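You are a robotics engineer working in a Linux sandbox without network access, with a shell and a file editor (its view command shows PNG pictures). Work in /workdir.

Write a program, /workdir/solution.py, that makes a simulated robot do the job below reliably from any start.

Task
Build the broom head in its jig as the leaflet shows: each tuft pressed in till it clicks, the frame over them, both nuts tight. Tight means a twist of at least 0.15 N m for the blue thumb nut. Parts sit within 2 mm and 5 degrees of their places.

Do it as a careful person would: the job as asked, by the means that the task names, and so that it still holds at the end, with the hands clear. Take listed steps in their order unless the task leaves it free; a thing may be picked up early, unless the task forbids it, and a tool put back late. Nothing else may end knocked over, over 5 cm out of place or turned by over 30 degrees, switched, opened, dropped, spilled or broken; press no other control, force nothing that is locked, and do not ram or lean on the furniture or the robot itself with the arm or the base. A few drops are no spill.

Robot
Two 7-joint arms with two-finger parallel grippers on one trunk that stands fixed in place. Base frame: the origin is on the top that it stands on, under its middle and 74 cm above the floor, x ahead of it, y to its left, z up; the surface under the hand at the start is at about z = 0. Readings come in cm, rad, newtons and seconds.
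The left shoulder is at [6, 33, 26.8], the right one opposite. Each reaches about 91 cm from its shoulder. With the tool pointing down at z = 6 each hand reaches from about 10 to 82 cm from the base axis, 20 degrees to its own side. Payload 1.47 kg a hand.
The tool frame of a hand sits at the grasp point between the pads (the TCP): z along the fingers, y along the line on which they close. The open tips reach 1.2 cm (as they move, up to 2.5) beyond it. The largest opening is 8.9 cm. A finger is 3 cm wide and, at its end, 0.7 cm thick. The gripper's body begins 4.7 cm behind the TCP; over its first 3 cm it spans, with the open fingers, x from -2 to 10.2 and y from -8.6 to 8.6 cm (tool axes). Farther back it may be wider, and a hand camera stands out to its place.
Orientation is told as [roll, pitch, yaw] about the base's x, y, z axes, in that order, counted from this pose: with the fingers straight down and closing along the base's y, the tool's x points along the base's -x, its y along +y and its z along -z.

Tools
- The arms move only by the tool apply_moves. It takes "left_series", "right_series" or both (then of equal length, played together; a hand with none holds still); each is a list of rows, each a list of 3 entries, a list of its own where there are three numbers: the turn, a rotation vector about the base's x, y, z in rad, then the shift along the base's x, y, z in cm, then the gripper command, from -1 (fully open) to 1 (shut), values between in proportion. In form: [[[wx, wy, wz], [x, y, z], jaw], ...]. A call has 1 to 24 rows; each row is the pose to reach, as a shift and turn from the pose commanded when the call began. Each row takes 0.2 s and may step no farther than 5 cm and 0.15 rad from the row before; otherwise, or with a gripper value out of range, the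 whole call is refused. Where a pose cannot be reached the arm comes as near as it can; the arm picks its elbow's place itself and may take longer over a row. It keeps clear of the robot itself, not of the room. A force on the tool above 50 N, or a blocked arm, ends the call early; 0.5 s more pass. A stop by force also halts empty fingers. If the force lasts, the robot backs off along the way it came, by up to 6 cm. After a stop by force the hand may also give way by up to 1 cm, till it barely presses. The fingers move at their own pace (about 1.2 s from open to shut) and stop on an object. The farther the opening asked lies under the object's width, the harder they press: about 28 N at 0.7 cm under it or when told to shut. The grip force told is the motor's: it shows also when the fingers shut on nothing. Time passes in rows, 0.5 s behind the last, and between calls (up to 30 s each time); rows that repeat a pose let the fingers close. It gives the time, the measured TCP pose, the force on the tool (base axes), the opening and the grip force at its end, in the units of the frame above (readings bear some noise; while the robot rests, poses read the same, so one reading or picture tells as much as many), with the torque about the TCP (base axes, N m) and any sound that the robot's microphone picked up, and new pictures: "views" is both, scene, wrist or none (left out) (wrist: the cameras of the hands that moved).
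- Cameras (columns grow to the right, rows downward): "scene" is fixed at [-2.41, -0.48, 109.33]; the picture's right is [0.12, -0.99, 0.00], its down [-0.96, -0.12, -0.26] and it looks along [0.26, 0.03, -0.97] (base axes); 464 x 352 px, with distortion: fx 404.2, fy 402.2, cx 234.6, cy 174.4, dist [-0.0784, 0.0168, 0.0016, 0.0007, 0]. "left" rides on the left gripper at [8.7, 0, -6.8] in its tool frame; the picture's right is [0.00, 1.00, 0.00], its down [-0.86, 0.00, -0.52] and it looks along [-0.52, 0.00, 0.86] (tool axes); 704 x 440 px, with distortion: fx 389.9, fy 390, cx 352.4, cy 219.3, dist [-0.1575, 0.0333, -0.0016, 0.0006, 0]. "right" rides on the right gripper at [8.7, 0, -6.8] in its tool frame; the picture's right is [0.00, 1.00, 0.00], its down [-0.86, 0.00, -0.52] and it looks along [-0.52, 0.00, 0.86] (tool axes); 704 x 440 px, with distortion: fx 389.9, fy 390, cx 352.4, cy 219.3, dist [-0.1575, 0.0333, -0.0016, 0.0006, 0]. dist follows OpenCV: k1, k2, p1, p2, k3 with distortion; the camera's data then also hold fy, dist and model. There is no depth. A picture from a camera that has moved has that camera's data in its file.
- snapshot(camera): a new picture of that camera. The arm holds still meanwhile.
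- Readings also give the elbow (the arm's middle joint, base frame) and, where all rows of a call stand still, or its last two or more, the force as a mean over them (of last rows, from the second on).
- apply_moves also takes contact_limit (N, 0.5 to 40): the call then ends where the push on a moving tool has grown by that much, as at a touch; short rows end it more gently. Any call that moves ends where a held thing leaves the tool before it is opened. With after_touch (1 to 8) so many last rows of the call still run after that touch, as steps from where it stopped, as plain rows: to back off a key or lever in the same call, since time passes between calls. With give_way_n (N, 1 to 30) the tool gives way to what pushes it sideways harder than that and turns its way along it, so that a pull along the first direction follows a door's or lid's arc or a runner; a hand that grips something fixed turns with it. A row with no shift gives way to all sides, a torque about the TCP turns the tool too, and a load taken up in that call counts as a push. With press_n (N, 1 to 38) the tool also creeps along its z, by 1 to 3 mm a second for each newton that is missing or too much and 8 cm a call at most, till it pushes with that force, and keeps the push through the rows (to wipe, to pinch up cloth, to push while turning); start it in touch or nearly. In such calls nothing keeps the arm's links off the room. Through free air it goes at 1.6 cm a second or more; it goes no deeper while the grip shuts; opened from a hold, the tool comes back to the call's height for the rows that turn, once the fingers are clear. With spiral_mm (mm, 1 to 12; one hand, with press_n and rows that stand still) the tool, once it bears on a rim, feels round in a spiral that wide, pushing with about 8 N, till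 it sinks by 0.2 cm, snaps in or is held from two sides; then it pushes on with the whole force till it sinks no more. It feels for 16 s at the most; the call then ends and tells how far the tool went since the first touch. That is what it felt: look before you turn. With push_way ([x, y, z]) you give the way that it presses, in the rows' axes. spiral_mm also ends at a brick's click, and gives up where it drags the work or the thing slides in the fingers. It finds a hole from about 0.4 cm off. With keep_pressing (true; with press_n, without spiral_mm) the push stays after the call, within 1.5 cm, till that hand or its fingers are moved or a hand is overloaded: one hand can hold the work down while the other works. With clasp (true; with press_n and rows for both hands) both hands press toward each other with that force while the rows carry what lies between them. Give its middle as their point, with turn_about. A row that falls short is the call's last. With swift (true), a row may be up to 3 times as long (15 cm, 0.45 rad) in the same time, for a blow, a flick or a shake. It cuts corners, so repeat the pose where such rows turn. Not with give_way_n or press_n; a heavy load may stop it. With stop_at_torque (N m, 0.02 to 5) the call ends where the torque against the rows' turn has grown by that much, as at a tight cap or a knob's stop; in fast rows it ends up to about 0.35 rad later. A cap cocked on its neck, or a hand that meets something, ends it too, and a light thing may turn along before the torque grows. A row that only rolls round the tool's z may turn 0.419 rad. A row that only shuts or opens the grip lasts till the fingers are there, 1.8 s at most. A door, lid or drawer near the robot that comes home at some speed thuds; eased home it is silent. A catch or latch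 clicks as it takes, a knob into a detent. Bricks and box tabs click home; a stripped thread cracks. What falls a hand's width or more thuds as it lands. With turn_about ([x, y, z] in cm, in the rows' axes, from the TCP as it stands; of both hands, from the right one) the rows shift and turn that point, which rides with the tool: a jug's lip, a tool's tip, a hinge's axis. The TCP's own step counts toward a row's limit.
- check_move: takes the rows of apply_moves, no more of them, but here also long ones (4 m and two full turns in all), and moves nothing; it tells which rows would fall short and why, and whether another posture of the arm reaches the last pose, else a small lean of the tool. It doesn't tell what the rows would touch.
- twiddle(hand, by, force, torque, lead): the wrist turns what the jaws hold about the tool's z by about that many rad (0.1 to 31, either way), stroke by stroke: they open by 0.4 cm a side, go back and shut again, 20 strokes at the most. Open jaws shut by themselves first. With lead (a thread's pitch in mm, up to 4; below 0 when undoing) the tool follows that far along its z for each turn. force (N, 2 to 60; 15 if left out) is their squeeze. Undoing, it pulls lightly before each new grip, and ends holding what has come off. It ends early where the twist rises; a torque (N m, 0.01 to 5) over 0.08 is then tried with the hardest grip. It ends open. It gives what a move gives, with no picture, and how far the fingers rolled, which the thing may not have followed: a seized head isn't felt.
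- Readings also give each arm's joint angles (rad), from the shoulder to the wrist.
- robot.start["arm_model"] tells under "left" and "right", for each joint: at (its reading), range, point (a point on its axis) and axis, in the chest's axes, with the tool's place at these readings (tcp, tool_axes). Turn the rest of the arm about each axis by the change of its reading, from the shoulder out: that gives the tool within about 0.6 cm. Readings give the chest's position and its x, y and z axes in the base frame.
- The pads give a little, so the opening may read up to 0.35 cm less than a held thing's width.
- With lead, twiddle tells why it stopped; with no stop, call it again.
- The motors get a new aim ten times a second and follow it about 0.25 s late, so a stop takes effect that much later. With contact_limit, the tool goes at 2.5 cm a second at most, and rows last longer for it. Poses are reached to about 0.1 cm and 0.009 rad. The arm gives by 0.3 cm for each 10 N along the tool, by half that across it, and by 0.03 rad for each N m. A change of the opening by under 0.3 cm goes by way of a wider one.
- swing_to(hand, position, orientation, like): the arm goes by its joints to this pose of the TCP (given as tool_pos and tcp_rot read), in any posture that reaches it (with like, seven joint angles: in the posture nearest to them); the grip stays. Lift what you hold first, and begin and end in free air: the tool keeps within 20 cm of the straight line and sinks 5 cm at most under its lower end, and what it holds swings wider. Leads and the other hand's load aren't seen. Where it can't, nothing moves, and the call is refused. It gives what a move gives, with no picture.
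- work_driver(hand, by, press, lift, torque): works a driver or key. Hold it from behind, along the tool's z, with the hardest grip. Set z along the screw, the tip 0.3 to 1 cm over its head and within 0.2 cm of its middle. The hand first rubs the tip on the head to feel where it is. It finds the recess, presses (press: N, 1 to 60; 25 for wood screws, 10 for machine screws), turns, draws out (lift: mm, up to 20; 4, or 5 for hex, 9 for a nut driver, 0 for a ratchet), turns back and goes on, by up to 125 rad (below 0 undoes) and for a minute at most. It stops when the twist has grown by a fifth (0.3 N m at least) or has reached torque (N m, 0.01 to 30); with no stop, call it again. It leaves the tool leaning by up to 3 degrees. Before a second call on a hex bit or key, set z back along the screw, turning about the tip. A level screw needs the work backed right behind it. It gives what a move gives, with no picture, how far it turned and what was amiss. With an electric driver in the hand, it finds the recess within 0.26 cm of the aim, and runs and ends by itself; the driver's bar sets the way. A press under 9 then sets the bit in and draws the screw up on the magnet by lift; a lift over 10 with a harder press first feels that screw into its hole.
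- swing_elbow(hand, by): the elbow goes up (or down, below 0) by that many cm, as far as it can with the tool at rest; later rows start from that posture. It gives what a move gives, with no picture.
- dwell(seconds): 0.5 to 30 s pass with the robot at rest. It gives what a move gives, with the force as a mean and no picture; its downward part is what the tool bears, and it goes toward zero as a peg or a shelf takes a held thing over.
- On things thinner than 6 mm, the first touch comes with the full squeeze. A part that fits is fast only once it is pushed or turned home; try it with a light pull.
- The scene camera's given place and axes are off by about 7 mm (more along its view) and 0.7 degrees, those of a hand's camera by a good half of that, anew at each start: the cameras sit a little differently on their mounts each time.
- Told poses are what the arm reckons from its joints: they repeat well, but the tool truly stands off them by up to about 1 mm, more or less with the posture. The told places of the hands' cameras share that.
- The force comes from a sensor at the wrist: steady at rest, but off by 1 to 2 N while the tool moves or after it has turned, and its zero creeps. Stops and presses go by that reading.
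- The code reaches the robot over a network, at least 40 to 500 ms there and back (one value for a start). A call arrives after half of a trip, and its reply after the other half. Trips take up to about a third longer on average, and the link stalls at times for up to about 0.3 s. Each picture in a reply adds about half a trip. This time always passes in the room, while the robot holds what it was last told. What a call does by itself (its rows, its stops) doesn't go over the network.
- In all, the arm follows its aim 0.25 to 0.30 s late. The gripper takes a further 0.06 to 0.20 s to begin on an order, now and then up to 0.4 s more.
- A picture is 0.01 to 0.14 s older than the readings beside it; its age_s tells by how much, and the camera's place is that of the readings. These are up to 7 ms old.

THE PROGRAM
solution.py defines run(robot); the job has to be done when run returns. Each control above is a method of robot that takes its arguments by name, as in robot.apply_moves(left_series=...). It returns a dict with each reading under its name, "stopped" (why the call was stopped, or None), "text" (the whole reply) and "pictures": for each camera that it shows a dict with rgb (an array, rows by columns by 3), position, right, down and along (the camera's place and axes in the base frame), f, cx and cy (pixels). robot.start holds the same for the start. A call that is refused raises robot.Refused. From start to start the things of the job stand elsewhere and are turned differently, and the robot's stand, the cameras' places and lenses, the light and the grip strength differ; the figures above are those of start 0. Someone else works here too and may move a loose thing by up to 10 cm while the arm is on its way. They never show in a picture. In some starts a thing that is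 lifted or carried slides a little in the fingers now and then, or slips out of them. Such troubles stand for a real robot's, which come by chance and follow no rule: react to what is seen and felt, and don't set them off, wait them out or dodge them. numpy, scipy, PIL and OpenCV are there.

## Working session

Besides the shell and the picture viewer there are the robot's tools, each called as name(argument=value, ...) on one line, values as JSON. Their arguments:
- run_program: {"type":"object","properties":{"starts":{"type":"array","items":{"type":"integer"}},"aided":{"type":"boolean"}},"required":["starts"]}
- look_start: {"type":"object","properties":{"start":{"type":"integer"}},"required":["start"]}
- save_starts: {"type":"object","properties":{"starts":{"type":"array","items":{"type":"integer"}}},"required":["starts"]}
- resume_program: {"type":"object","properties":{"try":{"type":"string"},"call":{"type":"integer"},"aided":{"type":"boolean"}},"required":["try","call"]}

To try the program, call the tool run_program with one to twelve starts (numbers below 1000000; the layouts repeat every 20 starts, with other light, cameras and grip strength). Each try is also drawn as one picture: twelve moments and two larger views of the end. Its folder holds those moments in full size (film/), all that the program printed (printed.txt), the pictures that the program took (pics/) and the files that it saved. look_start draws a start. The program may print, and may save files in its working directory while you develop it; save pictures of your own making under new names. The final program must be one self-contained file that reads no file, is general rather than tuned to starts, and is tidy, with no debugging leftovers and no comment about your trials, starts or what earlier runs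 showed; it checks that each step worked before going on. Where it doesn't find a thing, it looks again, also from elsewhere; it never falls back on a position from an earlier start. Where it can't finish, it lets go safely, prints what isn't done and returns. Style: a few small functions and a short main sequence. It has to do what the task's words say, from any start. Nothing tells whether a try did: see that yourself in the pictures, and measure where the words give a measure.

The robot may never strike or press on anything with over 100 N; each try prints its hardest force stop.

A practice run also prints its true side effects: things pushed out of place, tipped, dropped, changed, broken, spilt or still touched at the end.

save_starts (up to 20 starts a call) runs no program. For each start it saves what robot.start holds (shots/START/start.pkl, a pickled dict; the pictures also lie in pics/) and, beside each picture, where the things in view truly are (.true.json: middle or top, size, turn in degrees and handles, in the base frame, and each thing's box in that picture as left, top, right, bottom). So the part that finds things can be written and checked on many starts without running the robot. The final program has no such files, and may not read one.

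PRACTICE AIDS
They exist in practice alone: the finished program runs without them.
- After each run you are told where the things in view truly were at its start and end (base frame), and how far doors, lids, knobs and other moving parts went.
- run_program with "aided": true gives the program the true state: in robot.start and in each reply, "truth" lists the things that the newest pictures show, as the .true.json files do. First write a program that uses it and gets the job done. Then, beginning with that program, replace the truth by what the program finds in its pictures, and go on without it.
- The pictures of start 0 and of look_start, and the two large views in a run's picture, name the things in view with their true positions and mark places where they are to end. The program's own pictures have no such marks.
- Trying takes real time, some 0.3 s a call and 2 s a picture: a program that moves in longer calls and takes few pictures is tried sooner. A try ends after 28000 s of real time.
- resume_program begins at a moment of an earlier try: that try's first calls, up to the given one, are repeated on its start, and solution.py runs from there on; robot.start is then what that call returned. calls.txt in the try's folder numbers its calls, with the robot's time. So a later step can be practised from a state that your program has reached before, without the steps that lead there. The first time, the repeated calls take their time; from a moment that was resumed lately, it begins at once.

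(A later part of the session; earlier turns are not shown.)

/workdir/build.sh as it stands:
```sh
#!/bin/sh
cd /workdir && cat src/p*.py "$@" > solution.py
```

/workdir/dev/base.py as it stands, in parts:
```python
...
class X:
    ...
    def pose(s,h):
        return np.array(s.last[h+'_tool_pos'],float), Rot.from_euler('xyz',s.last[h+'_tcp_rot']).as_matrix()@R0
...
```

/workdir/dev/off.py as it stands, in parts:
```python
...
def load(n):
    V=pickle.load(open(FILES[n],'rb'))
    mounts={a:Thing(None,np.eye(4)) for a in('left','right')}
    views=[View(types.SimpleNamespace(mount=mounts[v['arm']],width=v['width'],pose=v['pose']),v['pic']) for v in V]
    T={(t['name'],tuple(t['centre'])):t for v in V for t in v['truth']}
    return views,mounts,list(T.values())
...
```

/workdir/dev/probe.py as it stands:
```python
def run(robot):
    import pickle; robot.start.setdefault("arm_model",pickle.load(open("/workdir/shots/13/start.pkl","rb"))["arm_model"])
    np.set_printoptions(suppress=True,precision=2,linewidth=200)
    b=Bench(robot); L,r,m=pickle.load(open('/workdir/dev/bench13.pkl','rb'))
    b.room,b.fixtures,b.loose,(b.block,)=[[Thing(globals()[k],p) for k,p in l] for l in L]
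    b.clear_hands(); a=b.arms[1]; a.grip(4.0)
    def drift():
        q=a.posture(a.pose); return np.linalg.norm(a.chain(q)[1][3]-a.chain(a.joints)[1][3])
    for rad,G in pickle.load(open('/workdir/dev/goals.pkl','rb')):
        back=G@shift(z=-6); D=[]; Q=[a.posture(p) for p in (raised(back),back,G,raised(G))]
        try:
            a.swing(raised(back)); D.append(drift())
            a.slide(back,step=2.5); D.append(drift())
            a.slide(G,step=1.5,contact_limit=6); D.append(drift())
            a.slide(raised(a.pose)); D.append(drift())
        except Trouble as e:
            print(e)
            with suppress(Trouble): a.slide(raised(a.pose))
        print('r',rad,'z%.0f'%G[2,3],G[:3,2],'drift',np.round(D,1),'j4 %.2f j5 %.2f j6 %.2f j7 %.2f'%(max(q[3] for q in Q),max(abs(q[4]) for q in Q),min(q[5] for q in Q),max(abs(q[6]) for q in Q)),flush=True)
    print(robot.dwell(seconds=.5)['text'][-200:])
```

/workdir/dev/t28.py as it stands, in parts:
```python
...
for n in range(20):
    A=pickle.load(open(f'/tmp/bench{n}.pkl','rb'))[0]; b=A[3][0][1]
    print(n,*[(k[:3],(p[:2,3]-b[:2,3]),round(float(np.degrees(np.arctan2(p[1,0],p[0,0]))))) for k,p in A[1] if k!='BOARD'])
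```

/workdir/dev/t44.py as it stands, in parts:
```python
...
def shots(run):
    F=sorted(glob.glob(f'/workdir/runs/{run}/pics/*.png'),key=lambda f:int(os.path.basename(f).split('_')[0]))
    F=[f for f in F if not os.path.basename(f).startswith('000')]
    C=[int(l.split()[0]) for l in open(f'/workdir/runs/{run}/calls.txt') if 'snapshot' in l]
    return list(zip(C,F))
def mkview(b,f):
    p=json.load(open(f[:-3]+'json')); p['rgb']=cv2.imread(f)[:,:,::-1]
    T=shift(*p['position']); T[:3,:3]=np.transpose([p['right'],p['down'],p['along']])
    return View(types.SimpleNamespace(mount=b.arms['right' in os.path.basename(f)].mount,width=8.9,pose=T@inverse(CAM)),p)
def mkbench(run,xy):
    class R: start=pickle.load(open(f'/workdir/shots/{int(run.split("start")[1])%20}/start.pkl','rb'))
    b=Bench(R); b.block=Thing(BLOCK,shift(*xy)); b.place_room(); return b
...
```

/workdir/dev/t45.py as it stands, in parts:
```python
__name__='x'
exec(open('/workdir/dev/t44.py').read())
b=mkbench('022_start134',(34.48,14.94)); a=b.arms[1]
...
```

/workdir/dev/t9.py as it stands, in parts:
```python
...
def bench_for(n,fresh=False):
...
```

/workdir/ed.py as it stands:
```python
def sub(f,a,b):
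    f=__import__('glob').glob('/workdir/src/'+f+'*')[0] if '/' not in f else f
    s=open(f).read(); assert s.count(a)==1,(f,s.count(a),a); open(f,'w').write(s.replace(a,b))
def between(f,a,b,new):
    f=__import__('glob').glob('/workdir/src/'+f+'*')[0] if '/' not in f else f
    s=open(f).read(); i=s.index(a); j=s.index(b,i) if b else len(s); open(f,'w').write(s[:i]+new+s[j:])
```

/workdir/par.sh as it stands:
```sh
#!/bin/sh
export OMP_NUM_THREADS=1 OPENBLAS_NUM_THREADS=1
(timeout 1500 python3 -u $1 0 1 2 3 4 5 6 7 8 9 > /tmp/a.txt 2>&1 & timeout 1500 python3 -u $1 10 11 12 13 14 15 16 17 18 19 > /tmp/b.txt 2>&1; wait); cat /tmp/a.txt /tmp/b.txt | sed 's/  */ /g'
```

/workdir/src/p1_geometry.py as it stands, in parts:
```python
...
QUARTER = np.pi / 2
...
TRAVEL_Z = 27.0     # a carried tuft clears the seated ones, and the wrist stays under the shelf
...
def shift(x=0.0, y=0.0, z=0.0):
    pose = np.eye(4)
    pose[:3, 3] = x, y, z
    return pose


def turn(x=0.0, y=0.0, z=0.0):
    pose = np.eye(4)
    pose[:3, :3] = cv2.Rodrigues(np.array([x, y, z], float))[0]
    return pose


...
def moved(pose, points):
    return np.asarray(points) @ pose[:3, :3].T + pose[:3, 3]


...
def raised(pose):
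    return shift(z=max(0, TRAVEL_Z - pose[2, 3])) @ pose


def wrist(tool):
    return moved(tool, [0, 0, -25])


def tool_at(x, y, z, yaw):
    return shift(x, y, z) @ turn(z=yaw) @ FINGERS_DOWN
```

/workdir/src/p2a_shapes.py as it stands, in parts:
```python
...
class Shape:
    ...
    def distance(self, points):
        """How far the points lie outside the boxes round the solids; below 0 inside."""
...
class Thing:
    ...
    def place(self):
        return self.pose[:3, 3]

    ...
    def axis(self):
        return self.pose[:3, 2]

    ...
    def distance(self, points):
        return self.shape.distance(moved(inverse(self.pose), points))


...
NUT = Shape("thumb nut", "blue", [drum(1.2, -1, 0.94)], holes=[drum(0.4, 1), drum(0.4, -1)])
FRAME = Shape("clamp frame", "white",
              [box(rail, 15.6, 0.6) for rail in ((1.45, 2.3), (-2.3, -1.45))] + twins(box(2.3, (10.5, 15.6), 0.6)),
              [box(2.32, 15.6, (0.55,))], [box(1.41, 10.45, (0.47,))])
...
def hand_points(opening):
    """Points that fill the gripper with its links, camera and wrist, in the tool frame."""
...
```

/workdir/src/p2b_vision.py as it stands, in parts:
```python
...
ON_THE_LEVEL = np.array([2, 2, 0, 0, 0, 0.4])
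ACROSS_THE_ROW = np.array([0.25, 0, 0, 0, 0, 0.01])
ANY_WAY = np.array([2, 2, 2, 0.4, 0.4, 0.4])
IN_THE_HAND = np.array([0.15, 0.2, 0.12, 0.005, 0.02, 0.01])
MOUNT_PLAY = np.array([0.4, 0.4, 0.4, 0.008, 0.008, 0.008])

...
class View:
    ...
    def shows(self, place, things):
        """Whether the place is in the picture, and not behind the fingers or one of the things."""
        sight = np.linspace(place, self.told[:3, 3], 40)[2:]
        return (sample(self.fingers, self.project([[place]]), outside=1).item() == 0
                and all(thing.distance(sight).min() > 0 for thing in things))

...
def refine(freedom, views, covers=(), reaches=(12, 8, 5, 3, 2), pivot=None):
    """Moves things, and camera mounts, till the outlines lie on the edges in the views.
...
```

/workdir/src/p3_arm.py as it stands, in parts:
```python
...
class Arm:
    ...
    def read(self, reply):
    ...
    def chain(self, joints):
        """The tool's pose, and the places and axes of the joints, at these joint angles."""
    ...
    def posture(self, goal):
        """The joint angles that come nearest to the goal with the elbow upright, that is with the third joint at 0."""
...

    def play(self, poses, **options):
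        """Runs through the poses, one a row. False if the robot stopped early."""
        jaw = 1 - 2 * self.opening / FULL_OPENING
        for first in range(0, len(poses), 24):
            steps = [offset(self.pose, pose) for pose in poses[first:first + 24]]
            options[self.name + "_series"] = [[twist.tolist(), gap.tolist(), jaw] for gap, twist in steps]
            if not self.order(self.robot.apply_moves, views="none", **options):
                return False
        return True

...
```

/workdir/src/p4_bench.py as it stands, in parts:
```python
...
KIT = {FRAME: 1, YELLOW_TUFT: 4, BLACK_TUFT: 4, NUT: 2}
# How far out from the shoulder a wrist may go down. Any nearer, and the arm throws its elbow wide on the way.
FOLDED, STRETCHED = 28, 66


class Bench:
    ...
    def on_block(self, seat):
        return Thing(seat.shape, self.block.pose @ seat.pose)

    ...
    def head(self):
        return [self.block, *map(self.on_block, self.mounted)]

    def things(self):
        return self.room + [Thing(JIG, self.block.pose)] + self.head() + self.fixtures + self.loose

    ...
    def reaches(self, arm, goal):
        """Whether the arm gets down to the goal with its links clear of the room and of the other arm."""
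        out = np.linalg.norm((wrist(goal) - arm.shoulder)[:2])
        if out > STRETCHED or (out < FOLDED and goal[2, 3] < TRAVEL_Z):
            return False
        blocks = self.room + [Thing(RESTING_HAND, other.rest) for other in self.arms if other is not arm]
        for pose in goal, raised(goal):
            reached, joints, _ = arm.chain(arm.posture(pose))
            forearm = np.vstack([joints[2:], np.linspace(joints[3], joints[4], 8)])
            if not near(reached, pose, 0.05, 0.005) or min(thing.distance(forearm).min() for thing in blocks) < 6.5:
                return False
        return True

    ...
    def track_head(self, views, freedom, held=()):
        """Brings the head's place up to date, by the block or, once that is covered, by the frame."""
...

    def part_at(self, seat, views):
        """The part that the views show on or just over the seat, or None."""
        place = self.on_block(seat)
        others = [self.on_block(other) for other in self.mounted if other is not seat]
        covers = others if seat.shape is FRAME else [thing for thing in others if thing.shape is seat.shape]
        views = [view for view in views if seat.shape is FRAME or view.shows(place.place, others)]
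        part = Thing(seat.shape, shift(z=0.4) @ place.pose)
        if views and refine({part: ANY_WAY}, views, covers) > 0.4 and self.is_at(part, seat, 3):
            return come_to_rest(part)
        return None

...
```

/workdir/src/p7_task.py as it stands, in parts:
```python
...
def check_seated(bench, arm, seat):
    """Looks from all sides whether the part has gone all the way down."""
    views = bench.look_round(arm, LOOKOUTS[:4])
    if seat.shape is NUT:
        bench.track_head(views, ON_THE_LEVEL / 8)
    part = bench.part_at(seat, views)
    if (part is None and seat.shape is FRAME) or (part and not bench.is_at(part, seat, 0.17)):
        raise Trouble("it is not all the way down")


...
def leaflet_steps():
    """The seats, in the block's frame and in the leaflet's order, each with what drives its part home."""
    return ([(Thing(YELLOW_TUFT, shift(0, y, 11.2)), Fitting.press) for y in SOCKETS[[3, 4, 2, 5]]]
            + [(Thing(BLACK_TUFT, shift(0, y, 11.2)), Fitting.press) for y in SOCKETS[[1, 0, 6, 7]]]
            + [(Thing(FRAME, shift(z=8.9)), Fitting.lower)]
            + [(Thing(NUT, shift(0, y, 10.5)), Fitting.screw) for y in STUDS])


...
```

```bash
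cd /workdir && cat > dev/t47.py <<'E'
__name__='x'
exec(open('/workdir/dev/t44.py').read())
for n in map(int,sys.argv[1:]):
    run=('021' if n<10 else '022')+'_start%d'%(120+n)
    xy=pickle.load(open(f'/tmp/bench{n}.pkl','rb'))[0][3][0][1][:2,3]
    b=mkbench(run,xy); S=shots(run); Z=[json.load(open(f[:-3]+'json'))['position'][2] for c,f in S]; hi=[abs(z-34.8)<.6 for z in Z]
    k=hi.index(True); V=[mkview(b,f) for c,f in S[k:hi.index(False,k)]]
    fr=Thing(FRAME,shift(xy[0]-9.5,xy[1],3.4)); refine({b.block:ON_THE_LEVEL,fr:ON_THE_LEVEL,**{a.mount:MOUNT_PLAY for a in b.arms}},V,reaches=(20,14,10,6,4,3,2))
    st=[s for s,_ in leaflet_steps()]
    for s in st[:8]: s.pose=s.pose@turn(z=QUARTER)
    starts=[i for i in range(1,len(S)) if hi[i] and not hi[i-1] and S[i][0]-S[i-1][0]>100]
    for i in starts:
        V=[mkview(b,f) for (c,f),h in zip(S[i:i+4],hi[i:i+4]) if h]; y=json.load(open(S[i-1][1][:-3]+'json'))['position'][1]
        j=9 if y>xy[1] else 10; b.mounted=st[:j]; b.track_head(V,ON_THE_LEVEL/8); seat=b.on_block(st[j])
        p=b.part_at(st[j],V); W=[v for v in V if v.shows(seat.place,b.head()[1:])]
        u=Thing(NUT,shift(z=.4)@seat.pose); q=refine({u:np.array([2,2,2,0,0,0])},W)
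        w=Thing(NUT,shift(z=.4)@seat.pose); q2=refine({w:np.array([.02,.02,2,0,0,0])},W)
        print(n+120,j,S[i][1][-9:-4],len(W),'now',p and '%.2f t%.0f'%((p.place-seat.place)[2],np.degrees(np.arccos(min(1,p.axis[2])))),'upright %.2f'%(u.place-seat.place)[2],'on axis %.2f'%(w.place-seat.place)[2],flush=True)
E
timeout 560 ./par.sh dev/t47.py | paste - - | cut -c1-150
```

```text
120 9 right 2 now -0.08 t0 upright -0.04 on axis -0.16	120 10 right 2 now -0.06 t0 upright -0.06 on axis -0.22
121 9 _left 2 now -0.05 t0 upright -0.05 on axis -0.09	121 10 _left 2 now -0.06 t0 upright -0.02 on axis -0.14
122 9 right 2 now -0.10 t0 upright -0.08 on axis -0.07	122 10 right 2 now 0.09 t0 upright -0.09 on axis -0.24
123 9 right 2 now -0.12 t0 upright -0.10 on axis -0.12	123 10 right 2 now 0.08 t0 upright -0.04 on axis -0.07
124 9 right 2 now -0.01 t0 upright 0.00 on axis -0.06	124 10 _left 2 now -0.05 t0 upright -0.03 on axis -0.14
125 9 right 2 now -0.06 t0 upright -0.03 on axis 0.05	125 10 right 2 now 0.11 t0 upright -0.07 on axis -0.16
126 9 right 2 now -0.07 t0 upright -0.00 on axis -0.18	126 10 _left 2 now -0.05 t0 upright -0.02 on axis -0.00
127 9 _left 2 now -0.09 t0 upright -0.08 on axis -0.08	127 10 _left 2 now -0.06 t0 upright -0.04 on axis -0.15
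128 9 _left 2 now -0.04 t0 upright -0.05 on axis 0.05	128 10 right 2 now 0.13 t0 upright -0.06 on axis -0.09
129 9 _left 2 now -0.05 t0 upright -0.05 on axis -0.06	129 10 right 3 now -0.01 t0 upright -0.01 on axis -0.01
130 9 _left 2 now -0.02 t0 upright -0.02 on axis -0.06	130 10 right 2 now 0.18 t14 upright -0.04 on axis -0.19
131 9 _left 2 now -0.11 t0 upright -0.11 on axis -0.25	131 10 _left 2 now -0.09 t0 upright -0.07 on axis -0.04
132 9 right 2 now -0.06 t0 upright -0.04 on axis -0.09	132 10 right 2 now 0.12 t0 upright -0.06 on axis -0.05
133 9 right 2 now -0.02 t0 upright 0.03 on axis -0.03	133 10 _left 2 now -0.01 t0 upright 0.00 on axis 0.02
134 9 _left 2 now -0.02 t0 upright -0.01 on axis -0.01	134 10 right 2 now 0.03 t0 upright -0.08 on axis -0.12
135 9 right 2 now -0.10 t0 upright -0.07 on axis -0.07	135 10 right 2 now 0.04 t0 upright -0.10 on axis -0.12
136 9 right 2 now 0.06 t0 upright 0.00 on axis 0.01	136 10 right 2 now -0.05 t0 upright -0.05 on axis -0.19
137 9 _left 1 now -0.08 t0 upright -0.11 on axis -0.04	137 10 right 2 now -0.05 t0 upright -0.01 on axis -0.03
138 9 _left 2 now -0.05 t0 upright -0.04 on axis -0.03	138 10 right 2 now -0.07 t0 upright -0.06 on axis -0.08
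139 9 _left 2 now 0.03 t0 upright 0.04 on axis 0.04	139 10 right 2 now 0.11 t0 upright 0.03 on axis -0.03
```

```bash
cd /workdir && python3 - <<'E'
from ed import *
sub('p2b','''ANY_WAY = np.array([2, 2, 2, 0.4, 0.4, 0.4])
''','''ANY_WAY = np.array([2, 2, 2, 0.4, 0.4, 0.4])
UNTURNED = np.array([2, 2, 2, 0, 0, 0])
''')
sub('p4','def part_at(self, seat, views):','def part_at(self, seat, views, freedom=ANY_WAY):')
sub('p4','refine({part: ANY_WAY}, views, covers)','refine({part: freedom}, views, covers)')
sub('p7','part = bench.part_at(seat, views)','part = bench.part_at(seat, views, UNTURNED if seat.shape is NUT else ANY_WAY)')
E
cat > dev/t46.py <<'E'
__name__='x'
exec(open('/workdir/dev/t9.py').read())
b,T=bench_for(13); a=b.arms[1]; rng=np.random.default_rng(2); out=[]; FOLDED=0
def add(rad,count,kind):
    n=0
    for _ in range(60*count):
        be=rng.uniform(-1.9,-.6); z=rng.choice([3,4,8])
        if kind=='up': R=tool_at(0,0,0,rng.uniform(-np.pi,np.pi))
        elif kind=='out':
            d=be+rng.normal()*.25; R=turn(*rng.uniform(.25,1.05)*np.array([np.sin(d),-np.cos(d),0]))@tool_at(0,0,0,rng.uniform(-np.pi,np.pi))
        else:
            d=rng.uniform(0,6.28); R=turn(*rng.uniform(.1,1.05)*np.array([np.sin(d),-np.cos(d),0]))@tool_at(0,0,0,rng.uniform(-np.pi,np.pi))
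        w=wrist(R); G=shift(6+rad*np.cos(be)-w[0],-33+rad*np.sin(be)-w[1],z)@R
        if G[0,3]>-3 and b.reaches(a,G) and min(t.distance(moved(P,hand_points(4.0))).min() for t in b.things() for P in (G,G@shift(z=-6),raised(G)))>.5:
            out.append((rad,G)); n+=1
            if n==count: break
    print(rad,kind,n,end='; ')
for r in (22,23,24,25,26): add(r,4,'up')
for r in (27,28,29,31,33,36,42): add(r,12,'out'); add(r,8,'any')
pickle.dump(out,open('/workdir/dev/goals.pkl','wb')); print(len(out))
E
python3 dev/t46.py && sed -i "s/^        print('r',rad/        with open('log.txt','a') as f: print('r',rad/; s/,flush=True)/,file=f)/" dev/probe.py && ./build.sh dev/probe.py
```

```text
22 up 0; 23 up 0; 24 up 0; 25 up 0; 26 up 4; 27 out 12; 27 any 8; 28 out 12; 28 any 8; 29 out 12; 29 any 8; 31 out 12; 31 any 8; 33 out 12; 33 any 8; 36 out 12; 36 any 8; 42 out 12; 42 any 8; 144
```

resume_program(try="022_start133", call=1)

```text
start 133: the program ran to its end; ended at 1533 s after 583 calls; force stops 0; side effects: none; picture: runs/025_start133/film.png
truly, at the start (base frame, cm): white clamp frame middle [25.0, -10.0, 3.4], turned -90.0 degrees; black bristle tuft middle [47.5, 17.1, 1.2], turned 160.0 degrees; black bristle tuft middle [33.6, 34.1, 2.7], turned 139.0 degrees; black bristle tuft middle [40.7, 29.2, 5.2], turned 123.0 degrees; black bristle tuft middle [32.2, 13.7, 5.2], turned -2.0 degrees; yellow bristle tuft middle [24.8, -35.0, 5.2], turned -180.0 degrees; yellow bristle tuft middle [44.1, -15.6, 4.3], turned 145.0 degrees; yellow bristle tuft middle [44.0, -22.4, 4.3], turned -9.0 degrees; blue thumb nut middle [41.5, 10.0, 1.2], turned -162.0 degrees; blue thumb nut middle [35.1, -36.9, 1.9], turned 78.0 degrees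; red broom block middle [34.5, -10.0, 6.7], turned -90.0 degrees; black tuft board middle [32.4, 21.7, 1.0], turned -95.0 degrees; yellow tuft board middle [33.8, -39.5, 1.0], turned -91.0 degrees; broom jig middle [30.5, -10.0, 3.4], turned -90.0 degrees; broom head leaflet middle [58.9, -10.1, 13.3], turned -87.0 degrees
truly, at the end (base frame, cm): white clamp frame middle [25.0, -10.0, 3.4], turned -90.0 degrees; black bristle tuft middle [47.5, 17.1, 1.2], turned 160.0 degrees; black bristle tuft middle [33.6, 34.1, 2.7], turned 139.0 degrees; black bristle tuft middle [40.7, 29.2, 5.2], turned 123.0 degrees; black bristle tuft middle [32.2, 13.7, 5.2], turned -2.0 degrees; yellow bristle tuft middle [17.5, -43.1, 4.3], turned -125.0 degrees; yellow bristle tuft middle [24.8, -35.0, 5.2], turned -180.0 degrees; yellow bristle tuft middle [44.1, -15.6, 4.3], turned 145.0 degrees; yellow bristle tuft middle [44.0, -22.4, 4.3], turned -9.0 degrees; blue thumb nut middle [41.5, 10.0, 1.2], turned -162.0 degrees; blue thumb nut middle [35.1, -36.9, 1.9], turned 78.0 degrees; orange t-shirt middle [36.1, 52.9, 3.5], its own corners (two of the hem, then the upper outer ends) [[33.3, 49.6, 0.6], [34.4, 55.4, 0.5], [32.9, 61.6, 0.5], [39.8, 48.1, 0.5]], the middle of its top edge [37.7, 58.6, 2.6], 20% lying open; blue washing tub middle [35.0, 53.0, 3.5], turned -90.0 degrees; black tuft board middle [32.4, 21.7, 1.0], turned -95.0 degrees; yellow tuft board middle [33.8, -39.5, 1.0], turned -91.0 degrees; dish cloth middle [6.6, 54.4, 0.0], its own corners [[-6.2, 67.4, 0.1], [-6.6, 42.5, 0.1], [18.7, 41.8, 0.1], [19.1, 66.7, 0.1]], 100% lying open
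.051, 2.115, -0.276, 1.384, 0.944]
right_elbow: [5.6, -32.99, 56.59]
chest position: [-0.01, 0.01, 26.8]
chest axes: [[1.0, 0.0, 0.0], [0.0, 1.0, 0.0], [0.0, 0.0, 1.0]]
head pan, tilt: [-0.124, 1.049]
```

```bash
cd /workdir && ./build.sh && python3 - <<'E'
import re,collections,numpy as np
D=collections.defaultdict(list)
for l in open('runs/025_start133/log.txt'):
    r=int(l.split()[1]); d=list(map(float,re.search(r'drift \[(.*?)\]',l)[1].split())); D[r].append(max(d,default=-1))
    if max(d,default=9)>2.4: print(re.sub(' +',' ',l.strip()))
for r,v in D.items(): print(r,len(v),'median %.1f max %.1f'%(np.median(v),max(v)))
E
cat > dev/t48.py <<'E'
__name__='x'
src=open('/workdir/dev/t9.py').read()
exec(src)
_p=plan_grasp
def plan_grasp(b,seat):
    g,sp=_p(b,seat)
    for P in [g.part.pose@g.hold]+([] if sp is None else [sp@g.hold]):
        c=min(b.room[2].distance(g.arm.chain(g.arm.posture(p))[1][2:4]).min() for p in (P,raised(P),raised(P@shift(z=-6))))
        y=min(g.arm.chain(g.arm.posture(p))[1][2:4,1].min() for p in (P,raised(P),raised(P@shift(z=-6))))-b.block.place[1]+69
        if c<13: print('\nWALL',b.block.place[:2].round(),P[:3,3].round(),P[:3,2],'%.1f side %.1f'%(c,y))
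    return g,sp
exec('if 1:'+src.split("=='__main__':")[1])
E
timeout 500 ./par.sh dev/t48.py | grep -E "WALL|FAIL|Error" | head -30
```

```text
r 27 z4 [-0.04 -0.43 -0.9 ] drift [0.1 0.9 3.2 7.1] j4 2.99 j5 0.49 j6 -0.29 j7 2.62
r 27 z4 [ 0.05 -0.43 -0.9 ] drift [ 0.1 1.5 18.8 20.8] j4 2.96 j5 0.75 j6 -0.30 j7 1.65
r 27 z4 [ 0.23 -0.28 -0.93] drift [0. 0.3 0. 5.8] j4 3.00 j5 0.43 j6 -0.16 j7 1.52
r 27 z8 [ 0.72 -0.41 -0.56] drift [ 0.5 12.6 10.5 2.4] j4 2.94 j5 2.01 j6 -1.06 j7 1.63
r 27 z8 [ 0.28 -0.19 -0.94] drift [0.8 1.8 0.7 3.1] j4 2.95 j5 0.23 j6 0.09 j7 2.98
r 27 z8 [ 0.16 -0.56 -0.81] drift [0.3 3.5 3.9 1.6] j4 2.88 j5 1.73 j6 -0.43 j7 1.68
r 27 z8 [ 0.15 -0.68 -0.71] drift [0.6 2.6 5.4 6.3] j4 2.85 j5 2.37 j6 -0.72 j7 2.49
r 28 z8 [ 0.45 -0.68 -0.58] drift [ 0.1 26.8 33.2 29.8] j4 2.92 j5 1.95 j6 -1.00 j7 3.00
r 28 z8 [ 0.23 -0.4 -0.89] drift [0.1 1.2 4.3 0. ] j4 2.94 j5 1.44 j6 0.01 j7 1.20
r 28 z8 [ 0.66 -0.42 -0.62] drift [ 0.1 11.8 14.1 1.6] j4 2.94 j5 1.23 j6 -0.91 j7 1.33
r 29 z8 [ 0.39 -0.36 -0.85] drift [0.1 2.4 3.3 1.6] j4 2.87 j5 0.92 j6 -0.31 j7 2.29
r 29 z8 [ 0.63 -0.43 -0.64] drift [ 0.5 11.3 13.6 1.6] j4 2.91 j5 1.02 j6 -0.84 j7 1.71
r 29 z8 [ 0.15 -0.55 -0.82] drift [ 0.3 4.9 11.8 1. ] j4 2.80 j5 2.02 j6 0.09 j7 2.03
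r 29 z4 [ 0.14 -0.46 -0.88] drift [ 0.4 2.8 3.8 26.5] j4 2.83 j5 1.40 j6 -0.36 j7 0.83
r 29 z4 [ 0.16 -0.5 -0.85] drift [ 0.2 8.2 13.9 1.3] j4 2.73 j5 2.23 j6 0.08 j7 1.94
r 29 z4 [ 0.6 -0.46 -0.66] drift [0.2 2.4 3.4 0.1] j4 2.89 j5 0.23 j6 -0.94 j7 0.53
r 31 z8 [ 0.51 -0.53 -0.67] drift [0.1 1.2 3.6 0.1] j4 2.87 j5 0.22 j6 -0.74 j7 0.69
r 31 z8 [ 0.3 -0.48 -0.83] drift [0.3 1.3 2.4 4.2] j4 2.80 j5 0.90 j6 -0.34 j7 2.49
r 31 z8 [ 0.47 -0.29 -0.83] drift [ 0.1 2.1 3.1 12. ] j4 2.77 j5 1.13 j6 -0.33 j7 0.97
r 31 z8 [ 0.6 -0.45 -0.66] drift [ 0.2 8.9 11.7 0.8] j4 2.85 j5 0.82 j6 -0.77 j7 1.70
r 33 z4 [ 0.26 -0.48 -0.84] drift [ 0.7 13.3 19.9 18.1] j4 2.80 j5 0.39 j6 -0.41 j7 3.00
r 33 z8 [ 0.59 -0.51 -0.62] drift [ 0.1 19.6 16.7 5.9] j4 2.59 j5 2.58 j6 -0.80 j7 3.00
r 36 z8 [ 0.38 -0.47 -0.79] drift [ 0.1 4.2 8.2 12.5] j4 2.62 j5 0.98 j6 -0.37 j7 0.54
r 36 z4 [ 0.71 -0.45 -0.54] drift [0. 9.4 9.2 0.1] j4 2.59 j5 2.10 j6 -1.01 j7 2.10
r 36 z4 [ 0.31 -0.37 -0.88] drift [0.2 0.2 5.3 2.6] j4 2.59 j5 1.15 j6 -0.25 j7 0.83
r 36 z8 [ 0.49 -0.42 -0.77] drift [ 0.3 1.3 4.3 13.7] j4 2.71 j5 0.17 j6 -0.43 j7 1.70
r 42 z4 [ 0.68 -0.28 -0.68] drift [0.1 1.5 2.5 0.1] j4 2.34 j5 2.52 j6 0.14 j7 2.37
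26 4 median 0.9 max 1.0
27 20 median 1.6 max 20.8
28 20 median 1.4 max 33.2
29 20 median 1.1 max 26.5
31 20 median 1.1 max 12.0
33 20 median 0.7 max 19.9
36 20 median 0.8 max 13.7
42 20 median 0.5 max 2.5
WALL [34. 10.] [ 23. -10. 8.] [ 0. -0. -1.] 11.7 side 11.7
WALL [34. 10.] [ 18. -20. 8.] [-0.17 -0.47 -0.87] 11.8 side 11.8
WALL [40. 15.] [19. -5. 8.] [ 0. -0. -1.] 6.6 side 6.5
WALL [40. 15.] [18. -3. 3.] [ 0. 0. -1.] 7.6 side 7.5
WALL [34. 15.] [ 21. -11. 8.] [-0.26 -0.02 -0.97] 9.3 side 9.2
WALL [34. 15.] [ 12. -13. 8.] [-0.23 -0.44 -0.87] 8.7 side 8.7
WALL [34. 15.] [11. -4. 8.] [-0.56 0.25 -0.79] 7.8 side 7.8
WALL [39. 15.] [ 22. -11. 8.] [-0.07 -0.38 -0.92] 10.9 side 10.9
```

```bash
cd /workdir; cat > dev/t49.py <<'E'
__name__='x'
exec(open('/workdir/dev/t9.py').read())
import re
b,T=bench_for(13); a=b.arms[1]; R=[]
for (r,G),l in zip(pickle.load(open('/workdir/dev/goals.pkl','rb')),open('/workdir/runs/025_start133/log.txt')):
    d=max(map(float,re.search(r'drift \[(.*?)\]',l)[1].split())); q=a.posture(G); qb=a.posture(G@shift(z=-6))
    R.append((r,d,q[5],abs(q[4]),qb[5],abs(qb[4]),np.linalg.norm((wrist(G@shift(z=-6))-a.shoulder)[:2])))
R=np.array(R)
for t in (0,.1,.15,.2,.25,.3,.35):
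    m=R[:,2]>t; m2=m&(R[:,4]>t); print(t,'goal only n',m.sum(),np.sort(R[m,1])[-4:],'| with stand-off n',m2.sum(),np.sort(R[m2,1])[-4:])
m=(R[:,2]>.1)&(R[:,1]>1.9); print(R[m])
for r in (25,26,27,28,30,33,36,40): print(r,[ '%.2f%s'%(a.posture(G)[5],'') for z in (1.5,2.75,4) for G in [tool_at(6+r,-33,z,np.pi)]],end='; ')
E
python3 dev/t49.py
```

```text
0 goal only n 106 [ 3.1  4.3 11.8 13.9] | with stand-off n 106 [ 3.1  4.3 11.8 13.9]
0.1 goal only n 82 [ 2.   2.5 11.8 13.9] | with stand-off n 80 [1.9 2.  2.  2.5]
0.15 goal only n 70 [1.6 1.9 2.  2.5] | with stand-off n 70 [1.6 1.9 2.  2.5]
0.2 goal only n 65 [1.6 1.9 2.  2.5] | with stand-off n 64 [1.6 1.9 2.  2.5]
0.25 goal only n 59 [1.6 1.6 1.9 2. ] | with stand-off n 59 [1.6 1.6 1.9 2. ]
0.3 goal only n 55 [1.6 1.6 1.9 2. ] | with stand-off n 55 [1.6 1.6 1.9 2. ]
0.35 goal only n 54 [1.6 1.6 1.9 2. ] | with stand-off n 54 [1.6 1.6 1.9 2. ]
[[28.    2.    0.87  0.07  1.1   0.06 29.17]
 [29.   11.8   0.1   2.02  0.09  1.35 25.9 ]
 [29.   13.9   0.12  2.23  0.08  1.69 26.11]
 [29.    2.    0.13  1.48  0.24  0.82 26.51]
 [42.    2.5   0.24  2.52  0.23  2.45 37.81]]
25 ['0.30', '0.37', '0.44']; 26 ['0.30', '0.37', '0.44']; 27 ['0.30', '0.37', '0.43']; 28 ['0.31', '0.37', '0.43']; 30 ['0.32', '0.37', '0.43']; 33 ['0.34', '0.39', '0.44']; 36 ['0.37', '0.42', '0.46']; 40 ['0.42', '0.46', '0.50']; 
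```

```bash
cd /workdir && python3 - <<'E'
from ed import *
sub('p4','''# How far out from the shoulder a wrist may go down. Any nearer, and the arm throws its elbow wide on the way.
FOLDED, STRETCHED = 28, 66
''','')
sub('p4','''        out = np.linalg.norm((wrist(goal) - arm.shoulder)[:2])
        if out > STRETCHED or (out < FOLDED and goal[2, 3] < TRAVEL_Z):
            return False
''','''        sinks = goal[2, 3] < TRAVEL_Z
        if arm.stretch(goal) > 66 or (sinks and not arm.is_steady(goal)):
            return False
''')
sub('p4','''            forearm = np.vstack([joints[2:], np.linspace(joints[3], joints[4], 8)])
''','''            strayed_elbow = joints[2:4] + [0, 2.5 * arm.side * sinks, 0]
            forearm = np.vstack([strayed_elbow, joints[2:], np.linspace(joints[3], joints[4], 8)])
''')
sub('p3','''    def play(self, poses, **options):
''','''    def stretch(self, goal):
        return np.linalg.norm((wrist(goal) - self.shoulder)[:2])

    def is_steady(self, goal):
        """Whether the elbow stays put on the way down. With the arm folded or the wrist straight it swings far out."""
        return self.stretch(goal) > 27 and self.posture(goal)[5] > 0.25

    def play(self, poses, **options):
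''')
E
timeout 560 ./par.sh dev/t48.py > /tmp/reg.txt; grep -E "WALL|FAIL|Error" /tmp/reg.txt | cut -c1-200; echo relocations $(grep -c tilt /tmp/reg.txt) layouts $(grep -c rss /tmp/reg.txt); grep -E "^==|tilt" /tmp/reg.txt | awk '/^==/{n=$2} /tilt/{print n, $0}' | grep -vE "tilt 0>0" | cut -c1-110
```

```text
WALL [34. 10.] [ 23. -10. 8.] [ 0. -0. -1.] 11.7 side 11.7
WALL [34. 10.] [ 18. -20. 8.] [-0.17 -0.47 -0.87] 11.8 side 11.8
WALL [40. 15.] [20. -6. 8.] [-0.25 -0.08 -0.97] 11.3 side 11.3
WALL [34. 15.] [ 21. -11. 8.] [-0.26 -0.02 -0.97] 9.3 side 9.2
WALL [34. 15.] [ 12. -13. 8.] [-0.28 -0.54 -0.79] 11.7 side 11.7
WALL [39. 15.] [ 22. -11. 8.] [-0.07 -0.38 -0.92] 10.9 side 10.9
relocations 84 layouts 20
0  blue l [43. 23. 1.] tilt 76>30 tool 15>31 cam -0.3 e 7.3 [18. -7. 1.] 4s
3  yellow r [ 53. -33. 1.] tilt 92>92 tool 0>0 cam -0.0 e 4.4 [ 44. -49. 1.] 6s
3  yellow r [ 44. -49. 1.] tilt 92>0 tool 30>62 cam 0.5 e 5.5 [ 44. -49. 4.] 3s
5  yellow r [ 22. -45. 1.] tilt 91>0 tool 60>31 cam 0.9 e 14.0 [ 44. -49. 4.] 3s
6  blue l [35. 31. 1.] tilt 27>30 tool 8>4 cam -0.1 e 5.8 [47. 45. 1.] 6s
9  yellow r [ 50. -27. 2.] tilt 96>96 tool 1>1 cam -0.0 e 4.1 [ 48. -26. 2.] 6s
9  yellow r [ 48. -26. 2.] tilt 96>0 tool 38>59 cam -0.6 e 5.8 [ 48. -26. 4.] 3s
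11  black l [22. 58. 1.] tilt 91>0 tool 30>61 cam -0.5 e 6.0 [21. 59. 4.] 2s
12  blue l [42. 24. 1.] tilt 86>30 tool 7>63 cam 0.1 e 17.6 [53. 34. 1.] 4s
13  black r [47. 17. 1.] tilt 90>90 tool 8>8 cam -0.1 e 6.4 [ 50. -39. 1.] 15s
13  black r [ 50. -39. 1.] tilt 90>0 tool 30>60 cam -0.5 e 6.0 [ 50. -39. 4.] 5s
13  black l [33. 34. 3.] tilt 73>73 tool 26>26 cam -0.1 e 6.1 [47. 22. 3.] 10s
13  black l [47. 22. 3.] tilt 73>0 tool 29>56 cam -0.2 e 4.8 [47. 19. 4.] 4s
13  blue l [41. 10. 1.] tilt 86>86 tool 15>15 cam 0.3 e 5.9 [47. 19. 1.] 8s
13  blue l [47. 19. 1.] tilt 86>30 tool 0>56 cam -0.0 e 3.7 [47. 19. 1.] 3s
14  black l [30. 33. 2.] tilt 78>78 tool 23>23 cam 0.4 e 10.5 [48. 53. 3.] 32s
14  black l [48. 53. 3.] tilt 78>0 tool 15>63 cam 0.3 e 3.2 [39. 59. 4.] 7s
17  black l [23. 34. 1.] tilt 94>94 tool 38>38 cam 0.6 e 10.8 [55. 44. 2.] 13s
17  black l [55. 44. 2.] tilt 94>0 tool 38>57 cam 0.6 e 7.0 [55. 41. 4.] 4s
```

```bash
cd /workdir && ./build.sh && md5sum solution.py && wc -l solution.py && awk 'length>120' solution.py | wc -l && python3 -c "import solution" && cp -r src src_026 && cp solution.py dev/solution_026.py && diff dev/solution_021.py solution.py
```

```text
fc0acb1b5d8e7a5d1d9f1091329f7eaa  solution.py
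1328 solution.py
0
226a227
> UNTURNED = np.array([2, 2, 2, 0, 0, 0])
599a601,607
>     def stretch(self, goal):
>         return np.linalg.norm((wrist(goal) - self.shoulder)[:2])
> 
>     def is_steady(self, goal):
>         """Whether the elbow stays put on the way down. With the arm folded or the wrist straight it swings far out."""
>         return self.stretch(goal) > 27 and self.posture(goal)[5] > 0.25
> 
710,711c718,719
<         out = wrist(goal) - arm.shoulder
<         if np.linalg.norm(out) < 19 or np.linalg.norm(out[:2]) > 66:
---
>         sinks = goal[2, 3] < TRAVEL_Z
>         if arm.stretch(goal) > 66 or (sinks and not arm.is_steady(goal)):
716c724,725
<             forearm = np.vstack([joints[2:], np.linspace(joints[3], joints[4], 8)])
---
>             strayed_elbow = joints[2:4] + [0, 2.5 * arm.side * sinks, 0]
>             forearm = np.vstack([strayed_elbow, joints[2:], np.linspace(joints[3], joints[4], 8)])
766c775
<     def part_at(self, seat, views):
---
>     def part_at(self, seat, views, freedom=ANY_WAY):
773c782
<         if views and refine({part: ANY_WAY}, views, covers) > 0.4 and self.is_at(part, seat, 3):
---
>         if views and refine({part: freedom}, views, covers) > 0.4 and self.is_at(part, seat, 3):
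1278c1287
<     part = bench.part_at(seat, views)
---
>     part = bench.part_at(seat, views, UNTURNED if seat.shape is NUT else ANY_WAY)
```

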